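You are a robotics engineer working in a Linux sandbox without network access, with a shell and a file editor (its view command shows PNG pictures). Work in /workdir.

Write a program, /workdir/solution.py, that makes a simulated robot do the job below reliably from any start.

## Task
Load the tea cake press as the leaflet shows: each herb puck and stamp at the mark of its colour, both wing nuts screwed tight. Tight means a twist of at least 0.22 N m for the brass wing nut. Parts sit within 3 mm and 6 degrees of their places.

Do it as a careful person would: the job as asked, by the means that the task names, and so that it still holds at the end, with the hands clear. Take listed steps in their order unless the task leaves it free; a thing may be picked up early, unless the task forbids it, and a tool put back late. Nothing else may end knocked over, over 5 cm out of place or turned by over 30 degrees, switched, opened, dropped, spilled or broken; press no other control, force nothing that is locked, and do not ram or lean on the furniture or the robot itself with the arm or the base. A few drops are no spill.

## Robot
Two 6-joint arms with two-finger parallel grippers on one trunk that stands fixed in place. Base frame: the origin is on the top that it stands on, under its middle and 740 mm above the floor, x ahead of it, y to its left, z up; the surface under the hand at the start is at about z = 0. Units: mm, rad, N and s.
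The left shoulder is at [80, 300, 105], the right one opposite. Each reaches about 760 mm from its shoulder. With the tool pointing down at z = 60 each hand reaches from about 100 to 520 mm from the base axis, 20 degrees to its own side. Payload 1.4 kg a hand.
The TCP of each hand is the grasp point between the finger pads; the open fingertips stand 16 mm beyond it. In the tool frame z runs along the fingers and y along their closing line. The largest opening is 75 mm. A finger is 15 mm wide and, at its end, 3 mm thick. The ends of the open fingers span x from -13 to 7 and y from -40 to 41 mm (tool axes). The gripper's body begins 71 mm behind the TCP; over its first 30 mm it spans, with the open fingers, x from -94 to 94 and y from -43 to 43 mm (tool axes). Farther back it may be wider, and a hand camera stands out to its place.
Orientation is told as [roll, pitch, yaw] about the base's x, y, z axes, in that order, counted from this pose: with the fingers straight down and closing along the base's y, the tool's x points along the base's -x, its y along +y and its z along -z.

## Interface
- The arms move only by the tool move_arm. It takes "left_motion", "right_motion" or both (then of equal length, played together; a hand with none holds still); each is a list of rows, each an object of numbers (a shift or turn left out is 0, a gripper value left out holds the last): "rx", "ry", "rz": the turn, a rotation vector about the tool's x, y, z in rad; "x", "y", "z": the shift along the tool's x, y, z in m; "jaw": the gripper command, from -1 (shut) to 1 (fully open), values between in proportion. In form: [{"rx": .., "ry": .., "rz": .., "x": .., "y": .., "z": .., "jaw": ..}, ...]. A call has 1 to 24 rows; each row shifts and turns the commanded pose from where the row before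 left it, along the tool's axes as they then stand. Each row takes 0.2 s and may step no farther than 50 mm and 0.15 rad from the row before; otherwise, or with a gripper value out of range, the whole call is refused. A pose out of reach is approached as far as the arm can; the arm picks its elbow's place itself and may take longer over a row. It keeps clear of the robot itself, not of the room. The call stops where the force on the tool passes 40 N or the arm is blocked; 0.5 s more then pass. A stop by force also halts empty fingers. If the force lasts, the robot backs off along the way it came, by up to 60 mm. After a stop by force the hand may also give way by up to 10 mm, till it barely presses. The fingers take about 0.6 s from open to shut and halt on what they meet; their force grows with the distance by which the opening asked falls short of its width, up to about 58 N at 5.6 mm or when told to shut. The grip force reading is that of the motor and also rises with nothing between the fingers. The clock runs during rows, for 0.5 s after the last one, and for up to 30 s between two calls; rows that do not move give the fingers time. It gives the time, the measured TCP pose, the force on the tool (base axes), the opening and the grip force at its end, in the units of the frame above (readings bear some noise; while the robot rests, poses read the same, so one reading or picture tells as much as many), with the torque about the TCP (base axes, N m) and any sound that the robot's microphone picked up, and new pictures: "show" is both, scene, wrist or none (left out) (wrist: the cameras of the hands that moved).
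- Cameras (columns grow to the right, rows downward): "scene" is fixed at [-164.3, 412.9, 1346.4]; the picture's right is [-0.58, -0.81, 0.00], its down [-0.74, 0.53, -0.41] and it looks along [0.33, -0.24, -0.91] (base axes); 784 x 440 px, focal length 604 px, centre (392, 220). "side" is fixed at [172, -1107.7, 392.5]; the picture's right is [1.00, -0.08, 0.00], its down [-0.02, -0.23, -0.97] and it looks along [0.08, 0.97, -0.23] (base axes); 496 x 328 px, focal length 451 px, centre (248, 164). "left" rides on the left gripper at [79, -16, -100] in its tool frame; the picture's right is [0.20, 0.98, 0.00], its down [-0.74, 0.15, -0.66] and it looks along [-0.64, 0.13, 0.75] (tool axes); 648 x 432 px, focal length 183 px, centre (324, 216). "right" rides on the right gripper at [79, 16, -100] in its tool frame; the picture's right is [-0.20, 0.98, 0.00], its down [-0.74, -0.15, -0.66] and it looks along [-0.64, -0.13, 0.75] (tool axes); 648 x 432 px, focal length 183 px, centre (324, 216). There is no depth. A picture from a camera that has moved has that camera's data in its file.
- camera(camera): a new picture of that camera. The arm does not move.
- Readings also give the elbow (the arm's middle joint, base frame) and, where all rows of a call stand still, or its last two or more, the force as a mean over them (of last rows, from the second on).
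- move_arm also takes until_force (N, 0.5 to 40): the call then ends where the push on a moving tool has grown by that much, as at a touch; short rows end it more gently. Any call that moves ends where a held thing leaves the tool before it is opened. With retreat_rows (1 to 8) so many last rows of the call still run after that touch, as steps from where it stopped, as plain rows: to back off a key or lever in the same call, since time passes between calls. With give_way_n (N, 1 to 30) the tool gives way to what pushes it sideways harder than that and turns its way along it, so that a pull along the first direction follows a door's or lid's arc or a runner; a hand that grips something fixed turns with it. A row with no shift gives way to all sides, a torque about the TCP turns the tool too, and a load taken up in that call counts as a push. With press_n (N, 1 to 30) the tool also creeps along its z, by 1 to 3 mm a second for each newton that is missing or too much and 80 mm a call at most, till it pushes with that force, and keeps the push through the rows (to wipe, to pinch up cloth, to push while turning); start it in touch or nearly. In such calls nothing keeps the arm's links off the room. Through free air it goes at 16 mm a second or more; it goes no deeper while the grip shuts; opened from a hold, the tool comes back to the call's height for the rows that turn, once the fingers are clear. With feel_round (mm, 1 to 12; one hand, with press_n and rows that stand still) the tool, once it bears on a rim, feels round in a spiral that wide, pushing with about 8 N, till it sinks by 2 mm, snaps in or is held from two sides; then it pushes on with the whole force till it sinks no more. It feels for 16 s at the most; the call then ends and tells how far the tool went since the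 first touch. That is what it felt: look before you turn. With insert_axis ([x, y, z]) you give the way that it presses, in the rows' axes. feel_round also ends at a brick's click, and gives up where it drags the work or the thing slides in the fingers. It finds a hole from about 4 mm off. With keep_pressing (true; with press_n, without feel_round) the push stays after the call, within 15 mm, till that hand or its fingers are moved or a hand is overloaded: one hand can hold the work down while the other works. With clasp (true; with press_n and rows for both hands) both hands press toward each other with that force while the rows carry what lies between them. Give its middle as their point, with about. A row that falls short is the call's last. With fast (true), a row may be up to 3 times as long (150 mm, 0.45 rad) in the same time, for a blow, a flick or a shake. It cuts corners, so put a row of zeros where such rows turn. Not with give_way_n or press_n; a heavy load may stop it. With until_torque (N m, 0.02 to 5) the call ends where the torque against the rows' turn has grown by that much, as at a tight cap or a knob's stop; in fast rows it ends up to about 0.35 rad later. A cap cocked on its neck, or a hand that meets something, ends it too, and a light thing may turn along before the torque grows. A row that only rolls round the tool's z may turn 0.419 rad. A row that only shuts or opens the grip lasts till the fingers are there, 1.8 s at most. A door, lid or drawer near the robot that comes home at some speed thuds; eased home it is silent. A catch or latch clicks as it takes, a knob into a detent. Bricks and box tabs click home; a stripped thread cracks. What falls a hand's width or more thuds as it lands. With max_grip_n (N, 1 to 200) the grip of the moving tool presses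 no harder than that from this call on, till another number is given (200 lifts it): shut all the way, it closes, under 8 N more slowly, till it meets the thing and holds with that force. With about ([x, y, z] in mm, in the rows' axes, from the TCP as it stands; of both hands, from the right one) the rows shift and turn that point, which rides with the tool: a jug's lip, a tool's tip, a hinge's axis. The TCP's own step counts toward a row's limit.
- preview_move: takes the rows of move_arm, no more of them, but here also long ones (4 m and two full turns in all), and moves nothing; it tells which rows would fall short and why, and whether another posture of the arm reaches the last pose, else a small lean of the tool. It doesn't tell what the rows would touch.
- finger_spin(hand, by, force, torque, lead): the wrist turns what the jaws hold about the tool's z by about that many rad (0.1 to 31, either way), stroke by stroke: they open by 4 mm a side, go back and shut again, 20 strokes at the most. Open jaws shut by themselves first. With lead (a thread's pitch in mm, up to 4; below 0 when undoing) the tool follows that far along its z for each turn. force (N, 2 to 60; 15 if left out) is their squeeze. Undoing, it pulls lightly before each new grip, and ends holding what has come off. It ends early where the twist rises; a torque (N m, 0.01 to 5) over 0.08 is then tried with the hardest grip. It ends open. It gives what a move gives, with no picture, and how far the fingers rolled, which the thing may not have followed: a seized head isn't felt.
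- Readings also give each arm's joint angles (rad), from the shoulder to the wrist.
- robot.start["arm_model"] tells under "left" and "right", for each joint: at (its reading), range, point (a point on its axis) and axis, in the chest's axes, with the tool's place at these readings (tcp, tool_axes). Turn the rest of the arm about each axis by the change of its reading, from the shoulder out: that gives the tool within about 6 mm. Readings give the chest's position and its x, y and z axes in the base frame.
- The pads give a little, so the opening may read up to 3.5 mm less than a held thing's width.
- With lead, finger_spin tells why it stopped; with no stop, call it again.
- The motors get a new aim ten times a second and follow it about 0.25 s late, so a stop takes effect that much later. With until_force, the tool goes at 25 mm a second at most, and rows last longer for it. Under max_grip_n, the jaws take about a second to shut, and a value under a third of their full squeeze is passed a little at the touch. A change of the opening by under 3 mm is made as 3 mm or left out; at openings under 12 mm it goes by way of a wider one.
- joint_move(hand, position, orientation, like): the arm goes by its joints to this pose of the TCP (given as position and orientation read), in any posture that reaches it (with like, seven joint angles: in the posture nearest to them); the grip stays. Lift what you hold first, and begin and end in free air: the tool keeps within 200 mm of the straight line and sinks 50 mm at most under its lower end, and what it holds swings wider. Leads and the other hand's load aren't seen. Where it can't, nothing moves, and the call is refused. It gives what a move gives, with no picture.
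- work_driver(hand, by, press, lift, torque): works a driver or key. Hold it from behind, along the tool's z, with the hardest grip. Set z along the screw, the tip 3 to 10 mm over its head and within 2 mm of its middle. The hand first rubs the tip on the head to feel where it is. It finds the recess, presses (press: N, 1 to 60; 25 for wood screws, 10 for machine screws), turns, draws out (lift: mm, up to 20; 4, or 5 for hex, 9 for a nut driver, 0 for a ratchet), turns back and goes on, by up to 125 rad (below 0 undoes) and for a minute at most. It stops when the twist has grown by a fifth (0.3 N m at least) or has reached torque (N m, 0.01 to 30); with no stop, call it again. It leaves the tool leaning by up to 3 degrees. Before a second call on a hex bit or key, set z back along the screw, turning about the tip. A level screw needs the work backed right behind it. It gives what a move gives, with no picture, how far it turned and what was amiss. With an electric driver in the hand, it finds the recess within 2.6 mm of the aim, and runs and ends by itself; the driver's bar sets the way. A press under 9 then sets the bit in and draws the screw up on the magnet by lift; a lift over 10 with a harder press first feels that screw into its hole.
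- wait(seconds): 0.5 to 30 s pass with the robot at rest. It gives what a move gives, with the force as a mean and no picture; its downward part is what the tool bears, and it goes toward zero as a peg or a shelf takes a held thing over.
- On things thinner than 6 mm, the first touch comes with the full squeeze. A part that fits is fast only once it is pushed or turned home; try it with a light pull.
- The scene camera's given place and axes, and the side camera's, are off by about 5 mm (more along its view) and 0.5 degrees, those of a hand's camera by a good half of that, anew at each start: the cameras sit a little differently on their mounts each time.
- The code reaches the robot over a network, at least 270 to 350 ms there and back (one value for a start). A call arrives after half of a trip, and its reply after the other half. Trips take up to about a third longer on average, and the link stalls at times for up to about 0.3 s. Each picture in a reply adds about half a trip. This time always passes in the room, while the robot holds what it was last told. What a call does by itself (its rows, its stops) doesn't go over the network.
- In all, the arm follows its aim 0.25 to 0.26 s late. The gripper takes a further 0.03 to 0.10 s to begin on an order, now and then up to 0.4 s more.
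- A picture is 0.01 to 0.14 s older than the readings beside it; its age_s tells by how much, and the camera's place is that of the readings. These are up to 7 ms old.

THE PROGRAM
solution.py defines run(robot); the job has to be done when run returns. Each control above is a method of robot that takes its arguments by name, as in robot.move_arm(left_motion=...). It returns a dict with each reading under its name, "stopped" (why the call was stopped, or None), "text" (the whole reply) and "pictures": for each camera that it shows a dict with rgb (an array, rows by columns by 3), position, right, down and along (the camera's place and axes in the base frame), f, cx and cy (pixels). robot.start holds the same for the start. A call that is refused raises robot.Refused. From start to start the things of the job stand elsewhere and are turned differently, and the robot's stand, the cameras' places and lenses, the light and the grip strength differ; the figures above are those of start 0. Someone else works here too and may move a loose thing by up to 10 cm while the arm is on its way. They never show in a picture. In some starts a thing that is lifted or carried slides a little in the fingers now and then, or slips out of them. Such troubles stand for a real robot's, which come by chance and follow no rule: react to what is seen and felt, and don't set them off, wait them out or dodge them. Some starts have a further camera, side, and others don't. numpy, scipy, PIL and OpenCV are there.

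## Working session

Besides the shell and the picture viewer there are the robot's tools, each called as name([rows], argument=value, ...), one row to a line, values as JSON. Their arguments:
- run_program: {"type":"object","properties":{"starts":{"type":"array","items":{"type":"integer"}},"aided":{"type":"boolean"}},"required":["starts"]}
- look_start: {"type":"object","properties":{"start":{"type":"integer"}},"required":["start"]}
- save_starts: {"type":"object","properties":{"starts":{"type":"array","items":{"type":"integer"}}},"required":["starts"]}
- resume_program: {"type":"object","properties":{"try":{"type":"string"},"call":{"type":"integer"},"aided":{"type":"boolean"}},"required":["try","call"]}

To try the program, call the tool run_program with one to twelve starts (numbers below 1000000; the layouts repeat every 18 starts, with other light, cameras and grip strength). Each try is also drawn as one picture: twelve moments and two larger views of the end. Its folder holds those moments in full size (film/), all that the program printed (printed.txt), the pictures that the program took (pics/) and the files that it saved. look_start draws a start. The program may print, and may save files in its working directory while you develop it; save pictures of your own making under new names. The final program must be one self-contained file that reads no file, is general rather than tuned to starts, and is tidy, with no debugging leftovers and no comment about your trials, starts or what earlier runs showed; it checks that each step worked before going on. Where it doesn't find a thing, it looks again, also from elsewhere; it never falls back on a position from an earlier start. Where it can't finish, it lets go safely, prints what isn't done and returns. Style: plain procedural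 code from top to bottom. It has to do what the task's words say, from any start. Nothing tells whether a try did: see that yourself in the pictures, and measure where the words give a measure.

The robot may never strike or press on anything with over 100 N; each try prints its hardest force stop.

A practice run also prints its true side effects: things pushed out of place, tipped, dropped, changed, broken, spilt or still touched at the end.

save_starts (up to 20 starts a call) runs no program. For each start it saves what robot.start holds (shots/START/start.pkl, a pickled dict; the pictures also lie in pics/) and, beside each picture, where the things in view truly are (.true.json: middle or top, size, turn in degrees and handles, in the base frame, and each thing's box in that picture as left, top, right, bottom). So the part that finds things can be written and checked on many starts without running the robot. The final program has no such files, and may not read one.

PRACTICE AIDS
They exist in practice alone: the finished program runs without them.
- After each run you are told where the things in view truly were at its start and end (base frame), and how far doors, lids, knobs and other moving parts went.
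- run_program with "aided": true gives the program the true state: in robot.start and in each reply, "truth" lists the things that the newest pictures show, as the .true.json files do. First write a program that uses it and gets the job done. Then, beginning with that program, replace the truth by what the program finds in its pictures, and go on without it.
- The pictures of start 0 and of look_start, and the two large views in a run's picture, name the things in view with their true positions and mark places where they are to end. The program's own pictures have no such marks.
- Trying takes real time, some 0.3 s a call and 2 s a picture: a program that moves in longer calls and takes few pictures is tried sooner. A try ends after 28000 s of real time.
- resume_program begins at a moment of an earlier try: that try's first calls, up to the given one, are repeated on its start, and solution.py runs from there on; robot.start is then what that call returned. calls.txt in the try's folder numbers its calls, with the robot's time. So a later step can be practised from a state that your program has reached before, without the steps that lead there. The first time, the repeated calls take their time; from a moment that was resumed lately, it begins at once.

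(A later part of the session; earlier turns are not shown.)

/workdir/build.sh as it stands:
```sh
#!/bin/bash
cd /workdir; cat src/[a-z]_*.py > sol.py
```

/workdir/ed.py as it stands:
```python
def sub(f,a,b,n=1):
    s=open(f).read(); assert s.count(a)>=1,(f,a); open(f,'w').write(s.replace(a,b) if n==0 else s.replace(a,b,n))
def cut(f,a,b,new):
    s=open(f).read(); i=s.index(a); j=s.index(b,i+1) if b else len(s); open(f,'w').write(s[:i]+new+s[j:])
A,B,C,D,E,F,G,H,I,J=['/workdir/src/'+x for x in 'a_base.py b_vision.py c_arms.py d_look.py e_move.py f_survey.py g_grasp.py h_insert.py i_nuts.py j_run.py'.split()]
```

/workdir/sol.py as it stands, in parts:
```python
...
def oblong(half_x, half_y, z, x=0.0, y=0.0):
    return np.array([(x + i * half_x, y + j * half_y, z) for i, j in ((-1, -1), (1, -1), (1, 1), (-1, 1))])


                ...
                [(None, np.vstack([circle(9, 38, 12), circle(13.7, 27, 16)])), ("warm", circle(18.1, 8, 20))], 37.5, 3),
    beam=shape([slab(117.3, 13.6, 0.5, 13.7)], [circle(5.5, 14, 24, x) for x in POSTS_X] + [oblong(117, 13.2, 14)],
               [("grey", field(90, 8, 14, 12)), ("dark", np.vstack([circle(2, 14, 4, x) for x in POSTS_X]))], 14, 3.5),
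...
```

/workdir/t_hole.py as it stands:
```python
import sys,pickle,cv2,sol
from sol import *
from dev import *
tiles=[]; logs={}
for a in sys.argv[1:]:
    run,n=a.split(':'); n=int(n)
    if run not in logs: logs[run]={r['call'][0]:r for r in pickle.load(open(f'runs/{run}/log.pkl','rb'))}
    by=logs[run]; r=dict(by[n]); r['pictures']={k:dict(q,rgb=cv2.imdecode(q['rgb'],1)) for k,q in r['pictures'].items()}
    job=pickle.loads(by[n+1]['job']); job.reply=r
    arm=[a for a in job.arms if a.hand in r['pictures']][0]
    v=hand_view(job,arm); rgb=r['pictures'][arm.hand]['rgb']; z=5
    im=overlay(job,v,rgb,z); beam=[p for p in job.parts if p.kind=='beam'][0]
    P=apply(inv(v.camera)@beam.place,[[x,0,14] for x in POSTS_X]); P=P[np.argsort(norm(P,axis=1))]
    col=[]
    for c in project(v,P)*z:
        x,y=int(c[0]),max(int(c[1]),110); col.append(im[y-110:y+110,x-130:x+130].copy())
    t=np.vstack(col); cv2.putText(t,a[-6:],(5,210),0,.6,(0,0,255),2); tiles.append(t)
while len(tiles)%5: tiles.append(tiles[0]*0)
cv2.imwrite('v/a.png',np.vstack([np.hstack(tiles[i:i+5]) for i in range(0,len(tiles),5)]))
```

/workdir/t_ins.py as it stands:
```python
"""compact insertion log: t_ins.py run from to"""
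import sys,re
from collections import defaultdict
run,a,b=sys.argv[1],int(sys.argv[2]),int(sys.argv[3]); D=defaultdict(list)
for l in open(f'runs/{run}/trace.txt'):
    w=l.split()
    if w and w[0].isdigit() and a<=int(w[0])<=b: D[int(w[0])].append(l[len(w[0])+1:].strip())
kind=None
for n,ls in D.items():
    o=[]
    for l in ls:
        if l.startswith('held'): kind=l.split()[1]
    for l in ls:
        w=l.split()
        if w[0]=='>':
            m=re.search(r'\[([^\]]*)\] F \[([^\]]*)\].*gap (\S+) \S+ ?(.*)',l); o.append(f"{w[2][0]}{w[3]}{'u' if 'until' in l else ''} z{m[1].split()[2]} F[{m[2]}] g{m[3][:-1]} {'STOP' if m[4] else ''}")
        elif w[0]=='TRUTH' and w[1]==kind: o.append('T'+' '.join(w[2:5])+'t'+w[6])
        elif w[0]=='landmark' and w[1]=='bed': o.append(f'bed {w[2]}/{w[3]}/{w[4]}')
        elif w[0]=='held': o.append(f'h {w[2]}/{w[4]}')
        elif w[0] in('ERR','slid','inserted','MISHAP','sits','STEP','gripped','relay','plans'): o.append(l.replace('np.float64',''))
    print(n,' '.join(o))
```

```bash
cd /workdir; python - <<'E'
from ed import *
sub(A,'oblong(117, 13.2, 14)','oblong(116.6, 12.6, 14)')
E
./build.sh; python t_carry.py '0[12][72]*' beam; python t_ins.py 022_start43 133 142 | cut -c1-200;  python t_hole.py 022_start43:134 022_start43:135 022_start43:137 022_start43:138 022_start40:133
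```

```text
017_start20 beam left [0.5 -0.4 0.9 -0.6 161.0] [-0.7 -0.9 1.2 0.5 162.0] [-0.4 -1.1 0.7 0.8 163.0]
017_start24 beam left [-1.3 0.4 -0.7 0.1 123.0] [-1.4 0.8 -1.1 0.2 124.0] [-1.3 1.0 -1.6 1.5 125.0]
017_start27 beam left [-1.2 0.6 -1.2 -0.4 146.0] [-0.5 0.7 -0.7 0.3 147.0] [-1.2 1.0 -0.7 0.4 148.0]
022_start37 beam left [0.8 1.3 -0.2 0.0 123.0] [0.7 0.7 0.2 -0.2 124.0]
022_start40 beam left [1.4 -0.7 0.1 0.5 132.0] [0.7 -0.9 0.8 0.2 133.0] [1.4 -0.9 1.4 0.4 134.0]
022_start41 beam left [-0.8 0.8 -0.2 -0.9 133.0] [-0.6 1.2 -0.7 -0.2 134.0]
022_start43 beam left [1.1 1.5 0.8 -0.3 134.0] [1.0 1.2 -0.0 -0.7 135.0]
beam 7 xy med 1.56 rms 1.45 max 1.70 mean [-0.1 0.5 -0.1 0.3] sd [1.0 0.9 0.9 0.7]
133 l2 z49.0 F[0.0 0.6 -3.3] g27.5 
134 l22 z156.5 F[1.3 -0.7 -1.3] g27.5  T[-19.6 36.9 134.0]t2 bed 0.82/0.45/7.16 h 0.87/0.46 ERR [-23.3 35.3 57.0 | -0.2 -0.6 0.0]
135 l3 z144.5 F[-1.2 1.2 -3.7] g27.5  T[3.5 1.0 121.0]t3 bed 0.90/0.32/4.40 h 0.86/0.46 ERR [0.2 -0.1 44.9 | -0.0 -0.2 -0.0]
136 l7u z138.5 F[0.8 -0.1 -0.9] g27.5 STOP T[3.2 0.0 118.0]t1 bed 0.93/0.32/1.59 h 0.84/0.46 ERR [0.8 -1.1 38.9 | -0.3 -1.6 0.2] inserted 1.60 38.87
137 l2 z143.3 F[-1.4 -0.7 -3.6] g27.5  T[4.1 -0.3 120.0]t3 bed 0.89/0.32/4.41 h 0.86/0.46 ERR [1.0 -1.4 44.4 | 0.2 0.1 -0.3]
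138 l2 z144.8 F[-1.6 -0.3 -4.4] g27.5  T[3.5 1.0 121.0]t2 bed 0.93/0.32/2.33 h 0.87/0.46 ERR [1.1 -0.3 45.5 | 0.1 0.3 0.2]
139 l2 z145.3 F[-1.4 0.0 -3.4] g27.5  T[2.8 2.2 121.0]t2 bed 0.94/0.32/1.19 h 0.86/0.46 ERR [-0.4 -0.0 46.2 | -0.0 0.1 0.1]
140 l9u z99.0 F[-0.4 -0.7 -1.3] g27.5  T[1.3 0.6 79.0]t1 bed 0.96/0.40/2.80 h 0.50/0.41 ERR [3.0 -0.3 -0.9 | -0.5 -0.6 0.4] inserted 3.15 -0.86
141 l1 z98.7 F[1.3 -0.6 1.2] g34.6  T[1.3 0.6 78.0]t0
142 l3 z152.6 F[-3.0 0.8 -2.1] g34.6  bed 0.62/0.70/1.64 sits beam 0.52 0.60 [-1.1 -0.4 -1.6 | -1.3 -1.3 0.1] STEP placing collar 1 314.10 plans [(2.8), (4.3)]
```

View /workdir/v/a.png

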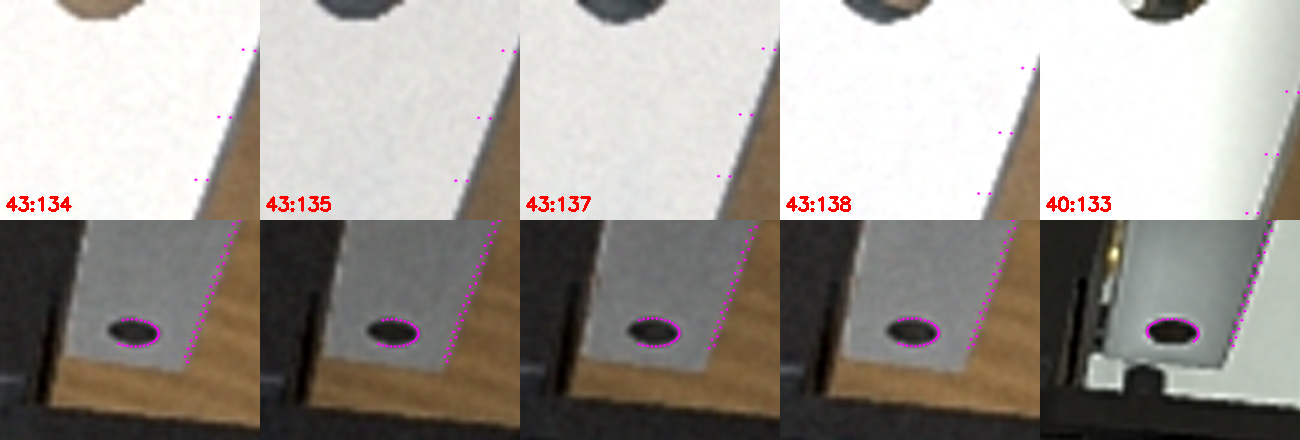

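```bash
cd /workdir; ls; wc -l src/*.py; cat build.sh; cat ed.py; cat devrun.py
```

```text
__pycache__
bed0.py
bed1.py
build.sh
cal1.py
dev.py
devrun.py
e1.py
e2.py
e3.py
ed.py
fing.py
fit0.py
geo1.py
geo2.py
geo3.py
geo4.py
io_.py
kin.py
mont.py
pics
resume.txt
runs
shots
sol.py
solution.py
src
start0
t_att.py
t_beam.py
t_bedfit.py
t_carry.py
t_crop.py
t_det.py
t_disc.py
t_disc2.py
t_first.py
t_held.py
t_hole.py
t_ins.py
t_log.py
t_log2.py
t_log3.py
t_model.py
t_nut.py
t_nut2.py
t_pickz.py
t_probe.py
t_reach.py
t_view.py
t_x.py
tr.py
tr.sh
v
  241 src/a_base.py
  264 src/b_vision.py
  176 src/c_arms.py
  180 src/d_look.py
  167 src/e_move.py
   55 src/f_survey.py
  152 src/g_grasp.py
  143 src/h_insert.py
  143 src/i_nuts.py
   73 src/j_run.py
 1594 total
#!/bin/bash
cd /workdir; cat src/[a-z]_*.py > sol.py
def sub(f,a,b,n=1):
    s=open(f).read(); assert s.count(a)>=1,(f,a); open(f,'w').write(s.replace(a,b) if n==0 else s.replace(a,b,n))
def cut(f,a,b,new):
    s=open(f).read(); i=s.index(a); j=s.index(b,i+1) if b else len(s); open(f,'w').write(s[:i]+new+s[j:])
A,B,C,D,E,F,G,H,I,J=['/workdir/src/'+x for x in 'a_base.py b_vision.py c_arms.py d_look.py e_move.py f_survey.py g_grasp.py h_insert.py i_nuts.py j_run.py'.split()]
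import sys,os,pickle,time,traceback,copy,cv2,numpy as np
sys.path.insert(0,'/workdir')
import sol,dev
class Proxy:
    def __init__(s,robot,n0=0):
        s.r=robot; s.start=robot.start; s.Refused=robot.Refused; s.n=n0; s.log=[]; s.t=open('trace.txt','w'); s.pics=0; s.job=None; s.bed=None; s.t0=time.time(); s.keep(robot.start,'start',{})
    def keep(s,r,name,k):
        r=dict(r); r['pictures']={c:dict(p,rgb=cv2.imencode('.png',p['rgb'])[1]) for c,p in r.get('pictures',{}).items()}; r['call']=(s.n,name,k); s.pics+=len(r['pictures'])
        if s.job is not None: r['job']=s.freeze()
        s.log.append(r)
    def freeze(s):
        j=copy.copy(s.job); j.robot=None; j.reply={k:v for k,v in j.reply.items() if k!='pictures'}; return pickle.dumps(j)
    def trace(s,*w): s.t.write('%d '%s.n+' '.join(map(dev.fmt,w))+'\n'); s.t.flush()
    def __getattr__(s,name):
        f=getattr(s.r,name)
        def call(**k):
            r=f(**k); s.n+=1; s.keep(r,name,k)
            h='left' if 'left_motion' in k else 'right' if 'right_motion' in k else k.get('hand')
            if h and h+'_position' in r:
                s.trace('>',name,h,len(k.get(h+'_motion',[])),{a:b for a,b in k.items() if a not in(h+'_motion','show','hand')} or '',np.array(r[h+'_position']),'F',np.array(r[h+'_wrist_force']),'Mz',r[h+'_moment'][2],'gap',r[h+'_finger_gap'],r[h+'_grasp_force'],r['stopped'] or '',*[l for l in r['text'].split('\n') if 'reach' in l or 'ound' in l or 'eard' in l])
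            if r.get('truth') and s.job is not None and h and h+'_position' in r: s.truth(r,h)
            return r
        return call
    def truth(s,r,h):
        T=[dev.tt(t)+(t,) for t in r['truth']]
        for t in T:
            if t[0]=='bed': s.bed=t[2]
        p=sol.pose(r[h+'_position'])
        for k,c,pl,t in T:
            if k in sol.HEIGHT and sol.apart(pl,p)<28 and abs(t['centre'][2]-p[2,3])<50 and getattr(s,'bed',None) is not None:
                q=(np.linalg.inv(s.bed)@pl)[:3,3]
                if abs(q[0])<130 and abs(q[1])<50: s.trace('TRUTH',k,q,'tilt',t['tilt'],'yaw',t['yaw'])
def main(robot,body):
    res=open('/workdir/resume.txt').read().split() if robot.start['clock']>0 else None
    p=Proxy(robot,int(res[1]) if res else 0); sol.trace=p.trace
    if res:
        L=pickle.load(open(f'/workdir/runs/{res[0]}/log.pkl','rb'))
        job=pickle.loads([r for r in L if r['call'][0]==p.n+1][0]['job']); job.robot=p; job.reply=robot.start; del L
    else: job=sol.make_job(p)
    p.job=job
    try: body(job)
    except Exception: traceback.print_exc(limit=-3,file=sys.stdout)
    finally:
        p.log.append(dict(call=(p.n+1,'end',{}),job=p.freeze(),pictures={}))
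        pickle.dump(p.log,open('log.pkl','wb')); print('calls',p.n,'pics',p.pics,'real %.0f s'%(time.time()-p.t0),'cpu %.0f'%time.process_time(),'clock',job.reply.get('clock'))
```

```bash
cd /workdir; cat src/a_base.py src/b_vision.py
```

```text
"""Load the tea cake press as its leaflet shows.

Order: mould rings on the seats, pucks and then stamps into the rings at the mark of
their colour, the beam over the posts, the collars, and the wing nuts screwed tight.

The joint readings are a few degrees off, so the hand cameras do the fine work: the
known outlines of the bed, the boards and the parts are fitted to the edges in each
picture, and a Kalman filter learns the arms' errors from these fits.

Units are mm and rad. A pose is a 4 x 4 matrix. A thing's origin is the middle of its
foot, with z up and x along its length.
"""
from functools import lru_cache, partial
from itertools import permutations
from types import SimpleNamespace

import cv2
import numpy as np
from numpy.linalg import inv, norm
from scipy.spatial import ConvexHull

HANDS = ("left", "right")
COLOURS = ("red", "yellow", "green")

BOARD_TOP, BED_TOP, POST_TOP = 8.0, 18.0, 118.0
SEATS_X, POSTS_X = (-54.0, 0.0, 54.0), (-102.0, 102.0)
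HEIGHT = dict(ring=34.0, puck=16.0, stamp=38.0, beam=14.0, collar=14.0, nut=24.0)
GRIP_WIDTH = dict(ring=45.5, puck=35.0, stamp=27.5, beam=28.0, collar=22.0, nut=21.0)
TIP, PAD = 16.0, 10.0
FULL_GAP = 75.0


def trace(*words):
    pass


class Mishap(Exception):
    """A step went otherwise than planned and has to be tried anew."""


class Stuck(Exception):
    """A step cannot be done."""


# ---------------------------------------------------------------- poses

def turn(vector):
    return cv2.Rodrigues(np.asarray(vector, float))[0]


def pose(position=(0, 0, 0), rotation=(0, 0, 0)):
    result = np.eye(4)
    result[:3, :3] = turn(rotation)
    result[:3, 3] = position
    return result


def upright(x, y, z, yaw=0.0):
    return pose((x, y, z), (0, 0, yaw))


def from_step(step):
    return pose(step[:3], step[3:])


def to_step(matrix):
    """The shift and the rotation vector of a pose."""
    r = matrix[:3, :3]
    axis = np.array([r[2, 1] - r[1, 2], r[0, 2] - r[2, 0], r[1, 0] - r[0, 1]]) / 2
    angle = np.arctan2(norm(axis), (np.trace(r) - 1) / 2)
    return np.r_[matrix[:3, 3], axis * angle / max(norm(axis), 1e-12)]


def apply(matrix, points):
    return np.asarray(points, float) @ matrix[:3, :3].T + matrix[:3, 3]


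def lifted(matrix, height):
    return pose((0, 0, height)) @ matrix


def wrap(angle):
    return (angle + np.pi) % (2 * np.pi) - np.pi


def heading(matrix):
    return np.arctan2(matrix[1, 0], matrix[0, 0])


def tilt_of(matrix):
    return np.arccos(np.clip(matrix[2, 2], -1, 1))


def apart(a, b):
    return norm(a[:2, 3] - b[:2, 3])


FINGERS_DOWN = np.diag([-1.0, 1.0, -1.0, 1.0])


# ---------------------------------------------------------------- shapes

def solid(vertices):
    """A convex body: its corners and the planes of its faces."""
    vertices = np.array(vertices, float)
    planes = np.unique(np.round(ConvexHull(vertices).equations, 4), axis=0)
    return SimpleNamespace(vertices=vertices, planes=planes)


def circle(radius, z, count, x=0.0, y=0.0):
    angles = np.arange(count) * 2 * np.pi / count
    return np.c_[x + radius * np.cos(angles), y + radius * np.sin(angles), np.full(count, z)]


def drum(radius, low, high, bevel=0.0, x=0.0):
    levels = [(radius - bevel, low), (radius, low + bevel), (radius, high - bevel), (radius - bevel, high)]
    return solid(np.vstack([circle(r * 1.004, z, 28, x) for r, z in sorted(set(levels))]))


def oblong(half_x, half_y, z, x=0.0, y=0.0):
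    return np.array([(x + i * half_x, y + j * half_y, z) for i, j in ((-1, -1), (1, -1), (1, 1), (-1, 1))])


def slab(half_x, half_y, low, high, x=0.0, y=0.0):
    return solid(np.vstack([oblong(half_x, half_y, z, x, y) for z in (low, high)]))


def wing(side):
    profile = ((9, 2), (19, 7.5), (23.2, 13.5), (24, 22), (19, 23.5), (16.5, 23), (9, 14.5))
    return solid([(side * x, y, z) for x, z in profile for y in (-2.2, 2.2)])


def along(corners, spacing):
    """Evenly spaced points round a closed polygon, with its direction at each."""
    sides = np.roll(corners, -1, axis=0) - corners
    lengths = norm(sides, axis=1) + 1e-9
    ends = np.cumsum(lengths)
    count = max(int(ends[-1] / spacing), 6)
    travelled = (np.arange(count) + 0.5) * ends[-1] / count
    side = np.searchsorted(ends, travelled)
    directions = sides[side] / lengths[side, None]
    return corners[side] + (travelled - ends[side] + lengths[side])[:, None] * directions, directions


def field(half_x, half_y, z, spacing, x=0.0, y=0.0):
    xs, ys = (np.linspace(-h, h, int(2 * h / spacing) + 2) for h in (half_x, half_y))
    return np.array([(x + i, y + j, z) for i in xs for j in ys])


def shape(solids, lines, paint, top, spacing):
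    """solids give the silhouette and lines the further edges. paint lists (colour, points);
    the colour None is the part's own. top is the height at which it is searched for."""
    rims = [along(body.vertices[np.sort(cv2.convexHull(np.float32(body.vertices[:, :2]), returnPoints=False)[:, 0])], 8)[0]
            for body in solids]
    hull = np.vstack([np.c_[rim[:, :2], np.full(len(rim), z)] for body, rim in zip(solids, rims)
                      for z in np.linspace(body.vertices[:, 2].min(), body.vertices[:, 2].max(),
                                           2 + int(np.ptp(body.vertices[:, 2]) / 15))])
    return SimpleNamespace(solids=solids, lines=lines, paint=paint, top=top, spacing=spacing, hull=hull)


def mark_points(seat):
    return field(16, 5, BED_TOP, 5, SEATS_X[seat], -36)


SHAPES = dict(
    board=shape([slab(133.3, 98.4, 4, 11.2)], [],
                [("grey", along(oblong(122, 88, 11), 10)[0]), ("warm", along(oblong(143, 108, 11), 10)[0])], 11, 8),
    bed=shape([slab(119.8, 47.9, 3, 16.8)] + [drum(4.92, BED_TOP - 1, POST_TOP, 1.2, x) for x in POSTS_X],
              [oblong(119.6, 47.7, 17.2)] + [oblong(20.07, 8.07, BED_TOP, x, -36) for x in SEATS_X] + [circle(16.88, 23.65, 40, x) for x in SEATS_X],
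              [("dark", np.vstack([field(105, 6, BED_TOP, 12, 0, 34), field(8, 8, BED_TOP, 8, -98, -32),
                                   field(8, 8, BED_TOP, 8, 98, -32)])),
               ("coloured", np.vstack([mark_points(seat) for seat in range(3)]))], BED_TOP, 5.5),
    ring=shape([drum(22.7, 0, 33.7, 0.5)], [circle(19.75, 33.3, 40), circle(18.55, 0, 40)],
               [("grey", circle(21, 34, 24))], 33.5, 3.5),
    puck=shape([drum(17.25, 0, 16, 1.0)], [], [(None, circle(14.5, 16, 20)), (None, circle(7, 16, 8))], 15.5, 3),
    stamp=shape([drum(17.87, 0, 13, 0.2), drum(13.5, 12, 38, 1.3)], [circle(12.8, 37.7, 40)],
                [(None, np.vstack([circle(9, 38, 12), circle(13.7, 27, 16)])), ("warm", circle(18.1, 8, 20))], 37.5, 3),
    beam=shape([slab(117.3, 13.6, 0.5, 13.7)], [circle(5.5, 14, 24, x) for x in POSTS_X] + [oblong(116.6, 12.6, 14)],
               [("grey", field(90, 8, 14, 12)), ("dark", np.vstack([circle(2, 14, 4, x) for x in POSTS_X]))], 14, 3.5),
    collar=shape([drum(11.0, 0, 14, 0.1)], [circle(6.4, 14, 24)], [("dark", circle(8.8, 14, 16))], 14, 2),
    nut=shape([drum(10.45, 0, 13.9), wing(-1), wing(1)], [circle(5.27, 13.9, 24), circle(10.45, 13.9, 32)],
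              [("yellow", circle(8, 14, 16))], 14, 2))


@lru_cache(maxsize=None)
def gripper_solids(gap):
    """The two fingers and the body of a hand, in the tool's frame."""
    finger = ((6.5, 0, 16), (6.5, 3, 16), (-5, 0, 16), (-5, 3, 16), (7, 0, -70), (7, 26, -70), (7, 25, -55),
              (-74, 0, -70), (-74, 26, -70), (-60, 25, -55))
    return ([solid([(x, side * (gap / 2 + y), z) for x, y, z in finger]) for side in (-1, 1)]
            + [slab(52, max(48, gap / 2 + 26), -102, -62, -43), slab(45, 42, -210, -102, -45)])


def fingertip_edges(gap):
    """The silhouette of both fingertips as the hand's own camera sees it."""
    chain = np.array([(7, 5.6, -2), (6.5, 2.9, 15.75), (6.5, 0, 15.75), (-4.8, 0, 15.75), (-21.7, 0, -4)])
    points, directions = [], []
    for side in (-1, 1):
        corners = (chain + (0, gap / 2, 0)) * (1, side, 1)
        for a, b, count in zip(corners, corners[1:], (8, 2, 5, 8)):
            points += [a + (b - a) * (i + 1) / (count + 1) for i in range(count)]
            directions += [(b - a) / norm(b - a)] * count
    return np.array(points), np.array(directions), np.zeros(len(points), bool), 1.0


def hidden(points, eye, body, grow):
    """Which points the convex body, grown by a margin, hides from the eye."""
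    here = points @ body.planes[:, :3].T + body.planes[:, 3] - grow
    there = body.planes[:, :3] @ eye + body.planes[:, 3] - grow
    crossing = here / np.where(np.abs(here - there) < 1e-9, 1e-9, here - there)
    enters = np.where((here > 0) & (there <= 0), crossing, 0).max(axis=1)
    leaves = np.where((here <= 0) & (there > 0), crossing, 1).min(axis=1)
    return (enters < leaves) & ~((here > 0) & (there > 0)).any(axis=1)


def self_hidden(kind, points, eye):
    if kind == "ring":
        share = (HEIGHT["ring"] - points[:, 2]) / max(eye[2], 40)
        through_bore = norm(points[:, :2] + share[:, None] * (eye[:2] - points[:, :2]), axis=1) < 17
        return (points[:, 2] < 30) & (norm(points[:, :2], axis=1) < 20) & ~through_bore
    return np.any([hidden(points, eye, body, -0.5) for body in SHAPES[kind].solids], axis=0)


def outline(kind, eye):
    """The edges of a thing that show from an eye: points, directions, and which border on the table."""
    model = SHAPES[kind]
    pieces = []
    for body in model.solids:
        rays = body.vertices - eye
        ahead = rays.mean(axis=0) / norm(rays.mean(axis=0))
        if kind in ("bed", "board", "beam") and np.ptp(body.vertices[:, 0]) > 100:
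            ahead = np.array([0.0, 0.0, -1.0])
        right = np.cross(ahead, (0.6, 0.8, 0) if abs(ahead[2]) > 0.5 else (0, 0, 1))
        flat = np.c_[rays @ right, rays @ np.cross(ahead, right)] / np.maximum(rays @ ahead, 1)[:, None]
        order = cv2.convexHull(np.float32(1000 * flat), clockwise=True, returnPoints=False)[:, 0]
        pieces.append(along(body.vertices[order], model.spacing))
    pieces += [along(line, min(model.spacing, np.ptp(line[:, 0]) / (12 if kind == "beam" else 4))) for line in model.lines]
    points, directions = (np.vstack(part) for part in zip(*pieces))
    on_table = np.arange(len(points)) < (len(pieces[0][0]) if kind in ("bed", "board") else 0)
    keep = ~self_hidden(kind, points, eye)
    return points[keep], directions[keep], on_table[keep]


# ---------------------------------------------------------------- pictures

def ramp(value, zero, one):
    return np.clip((value - zero) / (one - zero), 0, 1)


def make_view(picture, camera=None):
    """A white-balanced picture with its camera; blocks lists (pose, solids, owner) of what may hide things."""
    rgb = picture["rgb"].astype(np.float32)
    brightest = rgb.max(axis=2)
    greys = rgb[(brightest - rgb.min(axis=2) < 0.22 * brightest) & (brightest > 70) & (brightest < 245)]
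    if len(greys) > 500:
        rgb *= np.float32(140 / np.percentile(greys.mean(axis=1), 70)
                          / np.median(greys / greys.mean(axis=1, keepdims=True), axis=0))
    if camera is None:
        camera = pose(picture["position"])
        camera[:3, :3] = np.array([picture["right"], picture["down"], picture["along"]]).T
    return SimpleNamespace(rgb=cv2.GaussianBlur(rgb, (0, 0), 0.7), camera=camera, blocks=[], f=picture["f"],
                           light=cv2.GaussianBlur((rgb / 128) ** 2.2, (0, 0), 0.5),
                           centre=np.array([picture["cx"], picture["cy"]]) - 0.5)


def colour_match(rgb, colour):
    """How well pixels show a colour, from 0 to 1."""
    red, green, blue = np.moveaxis(rgb + 3, -1, 0)
    if colour == "red":
        return ramp(red / green, 1.5, 1.9)
    if colour == "green":
        return ramp(green / red, 1.08, 1.3) * ramp(green / blue, 1.08, 1.25)
    if colour == "yellow":
        return ramp(blue / green, 0.68, 0.52) * ramp(red / green, 1.7, 1.45) * ramp(red / green, 0.92, 1.0)
    if colour == "coloured":
        return np.max([colour_match(rgb, one) for one in COLOURS], axis=0)
    if colour == "warm":
        return ramp(red / blue, 1.25, 1.55)
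    plain = ramp(red / blue, 1.5, 1.2) * ramp(green / blue, 1.35, 1.15)
    return plain * (ramp(green, 125, 95) if colour == "dark" else ramp(green, 45, 75))


def project(view, points):
    """Pixels of points given in the camera's frame."""
    return points[..., :2] / np.maximum(points[..., 2:], 1) * view.f + view.centre


def sample(image, pixels, method=cv2.INTER_LINEAR):
    pixels = np.float32(pixels if pixels.ndim == 3 else pixels[None])
    return cv2.remap(image, pixels[..., 0], pixels[..., 1], method, borderMode=cv2.BORDER_REPLICATE)


def in_frame(view, points):
    pixels = project(view, points)
    size = np.array(view.rgb.shape[1::-1])
    return (points[..., 2] > 15) & (pixels > 3).all(axis=-1) & (pixels < size - 4).all(axis=-1)


def in_sight(view, points, owner):
    """Which points (camera frame) are in the picture and not behind something else."""
    clear = in_frame(view, points)
    world = apply(view.camera, points)
    for place, solids, thing in view.blocks:
        if thing is None or thing is not owner:
            back = inv(place)
            for body in solids:
                clear[clear] = ~hidden(apply(back, world[clear]), apply(back, view.camera[:3, 3]), body, 1.5)
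    return clear


def seen_edges(view, kind, owner, riders, place):
    """The edges that show of a thing at a pose (camera frame) and of the parts that are fixed to it,
    in the thing's frame: (points, directions, which border on the table, visible share of the thing)."""
    pieces = []
    for each, thing, relative in [(kind, owner, np.eye(4))] + [(part.kind, part, inv(owner.place) @ part.place) for part in riders]:
        points, directions, on_table = outline(each, inv(place @ relative)[:3, 3])
        clear = in_sight(view, apply(place @ relative, points), thing)
        pieces.append((apply(relative, points[clear]), directions[clear] @ relative[:3, :3].T, on_table[clear],
                       [clear.sum() / max(len(clear), 1)]))
    points, directions, on_table, shares = (np.concatenate(column) for column in zip(*pieces))
    return points, directions, on_table, shares[0]


def edge_normals(view, points, directions):
    pixels = project(view, points)
    tangents = project(view, points + 0.1 * directions) - pixels
    tangents /= norm(tangents, axis=-1, keepdims=True) + 1e-9
    return pixels, tangents, tangents[..., ::-1] * (-1, 1)


def edge_profiles(view, pixels, tangents, normals, reach):
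    """The edges that cross each pixel's normal, every quarter pixel: (offsets, strength, step onto wood)."""
    steps = np.arange(-np.ceil(reach) - 2.5, np.ceil(reach) + 2.51, 0.25)
    line = pixels[:, None] + steps[None, :, None] * normals[:, None]
    before, on, after = (sample(view.light, line + k * tangents[:, None], cv2.INTER_CUBIC) for k in (-1, 0, 1))
    profile = (before + on + after) / 3
    warmth = (profile[..., 0] - profile[..., 2]) / (np.abs(profile[..., 0] + profile[..., 2]) + 0.02)
    slope = norm(profile[:, 9:-3] - profile[:, 5:-7], axis=2)
    left, at, right = slope[:, :-4], slope[:, 1:-3], slope[:, 2:-2]
    fine = np.clip(0.5 * (left - right) / np.minimum(left - 2 * at + right, -1e-9), -1, 1)
    strength = (at >= left) * (at >= right) * at / np.sqrt(np.abs(profile[:, 8:-8]).mean(axis=2) + 0.03)
    aslant = norm(after - before, axis=2)[:, 8:-8] / (2 * at + 1e-6)
    return steps[8:-8] + 0.25 * fine, strength * ramp(aslant, 1.0, 0.4), ramp(warmth[:, 16:] - warmth[:, :-16], 0, 0.45)


def edge_slopes(view, place, points, normals):
    """How far each point moves along its normal in the picture for a small step of the thing."""
    seen = apply(place, points)
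    depth = np.maximum(seen[:, 2:], 1)
    pull = np.c_[normals, -(normals * seen[:, :2]).sum(axis=1) / depth[:, 0]] * view.f / depth @ place[:3, :3]
    return np.c_[pull, np.cross(points, pull)]


def likeliest_step(ratings, slopes, step, spread):
    """Search at random, ever finer, for the step that lays the outline on the best rated edges."""
    dice, prior, middle = np.random.default_rng(0), inv(spread), ratings.shape[1] // 2
    steps = np.vstack([step, 1.4 * dice.standard_normal((600, 6)) @ np.linalg.cholesky(spread).T])
    for blur in (max(middle / 16, 1.5), 1.3, 0.9, 0.6, 0.6):
        table = cv2.GaussianBlur(np.float32(ratings), (0, 0), 4 * blur, sigmaY=0.01, borderType=cv2.BORDER_CONSTANT)
        columns = np.clip(np.int32(4 * (steps - step) @ slopes.T + middle + 0.5), 0, 2 * middle)
        scores = (np.minimum(10 * blur * table, 1)[np.arange(len(slopes)), columns].mean(axis=1)
                  - 0.004 * (steps @ prior * steps).sum(axis=1))
        best = steps[np.argsort(-scores)[:30]]
        scatter = np.linalg.cholesky(inv(2 * prior + 8 * slopes.T @ slopes / len(slopes) / blur ** 2))
        steps = np.vstack([best, np.repeat(best, 12, axis=0) + dice.standard_normal((360, 6)) @ scatter.T])
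    return best[0]


def fit_edges(view, edges, guess, spread):
    """Fit a pose in the camera's frame to the picture's edges.

    edges(pose) gives what shows of the outline; spread is the covariance of the guess in the thing's own frame.
    The result holds the pose, the step from the guess, the information that the edges gave,
    the visible share of the outline, the share of that which lies on an edge (support), and the
    same share for the outline's worst direction (weakest).
    """
    prior, step = inv(spread), np.zeros(6)
    for reach in (None, 2.5, 1.5, 1.5):
        place = guess @ from_step(step)
        points, directions, on_table, visible = edges(place)
        if len(points) < 8:
            return SimpleNamespace(pose=guess, step=np.zeros(6), support=0.0, weakest=0.0, visible=0.0)
        pixels, tangents, normals = edge_normals(view, apply(place, points), directions @ place[:3, :3].T)
        slopes = edge_slopes(view, place, points, normals)
        wide = np.clip(4 * np.sqrt(np.percentile((slopes @ spread * slopes).sum(axis=1), 70)), 4, 26)
        offsets, strength, onto_wood = edge_profiles(view, pixels, tangents, normals, reach or wide)
        ratings = strength / (strength + 0.1) * np.where(on_table[:, None], 0.2 + 0.8 * onto_wood, 1)
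        if reach is None:
            step = likeliest_step(ratings, slopes, step, spread)
            continue
        best = np.arange(len(points)), (ratings * strength ** 0.25 * np.exp(-0.5 * (offsets / reach) ** 2)).argmax(axis=1)
        targets, trust = pixels + offsets[best][:, None] * normals, ramp(strength[best], 0.04, 0.16)
        for _ in range(4):
            place = guess @ from_step(step)
            misses = ((project(view, apply(place, points)) - targets) * normals).sum(axis=1)
            slopes = edge_slopes(view, place, points, normals)
            weights = trust / (1 + (3.5 * misses / reach) ** 2) ** 2 / 0.4 ** 2
            information = slopes.T @ (weights[:, None] * slopes)
            step = step - np.linalg.solve(information + prior, slopes.T @ (weights * misses) + prior @ step)
    over, lengthwise = (norm(sample(view.light, targets + way) - sample(view.light, targets - way), axis=2)[0]
                        for way in (normals, tangents))
    agreed = trust * np.exp(-0.5 * (misses / 0.8) ** 2) * ramp(lengthwise / (over + 1e-6), 0.6, 0.25)
    flat = directions[:, :2]
    shares = np.linalg.eigvals(np.linalg.solve(flat.T @ flat + np.eye(2), flat.T @ (agreed[:, None] * flat))).real
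    return SimpleNamespace(pose=guess @ from_step(step), step=step, information=information, visible=visible,
                           support=agreed.mean(), weakest=shares.min())


def paint_match(view, kind, colour, place, owner):
    """How well the surfaces of a thing at this pose (camera frame) have their colours."""
    eye, matches = inv(place)[:3, 3], []
    edges = project(view, apply(place, outline(kind, eye)[0]))
    for name, points in SHAPES[kind].paint:
        seen = apply(place, points[~self_hidden(kind, points, eye)])
        pixels = project(view, seen[in_sight(view, seen, owner)])
        if len(pixels) >= 3 and len(edges):
            off_edge = norm(pixels[:, None] - edges, axis=2).min(axis=1).clip(0.1, 2.5) ** 2
            matches.append(np.average(colour_match(sample(view.rgb, pixels)[0], name or colour), weights=off_edge))
    return min(matches, default=0.0)


def best_start(view, kind, guess, owner, shifts, yaws):
    """Of these shifts and turns of a guessed pose, the one whose outline lies best on the picture's edges."""
    shifts, best, best_score = shifts @ guess[:3, :3].T, guess, 0.0
    for yaw in yaws:
        place = guess @ upright(0, 0, 0, yaw)
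        points, directions, _, _ = seen_edges(view, kind, owner, [], place)
        if len(points) >= 8:
            pixels, _, normals = edge_normals(view, apply(place, points) + shifts[:, None], directions @ place[:3, :3].T)
            slope = norm(sample(view.rgb, pixels + 0.8 * normals) - sample(view.rgb, pixels - 0.8 * normals), axis=2)
            scores = (slope / (slope + 20)).mean(axis=1)
            if scores.max() > best_score:
                best, best_score = pose(shifts[scores.argmax()]) @ place, scores.max()
    return best


def fit_thing(view, kind, colour, guess, spread, owner=None, yaws=None):
    """Fit a thing near a guessed pose in the base frame. spread gives six standard deviations;
    with yaws, these turns are tried first. quality rates the fit of a newly found thing; match, which
    cares less about colour since shiny parts mirror a near hand, rates that of a known one."""
    guess, edges = inv(view.camera) @ guess, partial(seen_edges, view, kind, owner, [])
    if yaws is not None:
        guess = best_start(view, kind, guess, owner, field(round(spread[0]), round(spread[0]), 0, 1.01), yaws)
    fit = fit_edges(view, edges, guess, np.diag(np.square(spread)))
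    if kind == "beam":
        slid = best_start(view, kind, fit.pose, owner, np.outer(np.arange(-7, 7.1, 0.25), (1, 0, 0)), [0])
        fit = fit_edges(view, edges, slid, np.diag(np.square((0.4, 0.4, 0.5, 0.005, 0.005, 0.005))))
        fit.step = to_step(inv(guess) @ fit.pose)
    fit.paint = paint_match(view, kind, colour, fit.pose, owner)
    edges = (fit.support + fit.weakest) / 2 * ramp(fit.visible, 0.15, 0.4)
    fit.quality, fit.match = edges * ramp(fit.paint, 0.25, 0.75), edges * ramp(fit.paint, -0.25, 0.25)
    fit.place = view.camera @ fit.pose
    return fit


# ---------------------------------------------------------------- searching a picture

TABLE_AREA = ((0.0, 560.0), (-480.0, 720.0))


def candidates(view, kind, colour, floor, count):
    """The likeliest upright poses of a thing, by matching its top against the picture seen from above."""
    model = SHAPES[kind]
    cell = 3.0 if kind in ("bed", "board", "beam") else 1.5
    sight = view.f * (3.3 if kind in ("bed", "board") else 2.3)
    xs, ys = (np.arange(max(low, eye - 0.8 * sight), min(high, eye + 0.8 * sight), cell)
              for (low, high), eye in zip(TABLE_AREA, view.camera[:2, 3]))
    ground = np.dstack(np.meshgrid(xs, ys, [floor + model.top], indexing="ij"))
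    seen = apply(inv(view.camera), ground)
    valid = np.float32(in_frame(view, seen) & (norm(seen, axis=2) < sight))
    plan = cv2.GaussianBlur(sample(view.rgb, project(view, seen)), (0, 0), 0.7)
    dx, dy = np.gradient(plan, axis=(0, 1))
    energy = (dx * dx + dy * dy).sum(axis=2) + 30
    edge_maps = [valid * (dx * dx - dy * dy).sum(axis=2) / energy, valid * (2 * dx * dy).sum(axis=2) / energy]
    paint = [(valid * colour_match(plan, name or colour), points[np.abs(points[:, 2] - model.top) < 4])
             for name, points in model.paint]
    points, directions, _ = outline(kind, np.array([0, 0, 5000.0]))
    level = np.abs(points[:, 2] - model.top) < (10 if kind in ("bed", "board") else 3)
    if kind == "nut":
        level &= norm(points[:, :2], axis=1) < 11
    points, angles = points[level], np.arctan2(directions[level, 1], directions[level, 0])
    half = int(norm(points[:, :2], axis=1).max() / cell) + 6

    def correlate(image, at, weights):
        kernel = np.zeros((2 * half + 1,) * 2, np.float32)
        np.add.at(kernel, tuple(np.int32(np.round(at[:, :2] / cell) + half).T), weights / len(at))
        return cv2.filter2D(image, -1, kernel, borderType=cv2.BORDER_CONSTANT)

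    yaws = dict(bed=np.arange(0, 360, 4), board=np.arange(0, 180, 3), beam=np.arange(0, 180, 2)).get(kind, [0])
    best, best_yaw = np.zeros(valid.shape), np.zeros(valid.shape)
    for yaw in np.radians(yaws):
        spin = upright(0, 0, 0, yaw)
        score = -sum(correlate(image, apply(spin, points), wave(2 * (angles + yaw)))
                     for image, wave in zip(edge_maps, (np.cos, np.sin)))
        for image, at in paint:
            if len(at):
                score = np.maximum(score, 0) * (0.05 + correlate(image, apply(spin, at), 1.0))
        best_yaw[score > best] = yaw
        best = np.maximum(best, score)
    found = []
    while len(found) < count and best.max() > 0.02:
        i, j = np.unravel_index(best.argmax(), best.shape)
        found.append(upright(xs[i], ys[j], floor, best_yaw[i, j]))
        best[np.hypot(*np.meshgrid(xs - xs[i], ys - ys[j], indexing="ij")) < (60 if kind in ("bed", "board") else 15)] = 0
    return found
```

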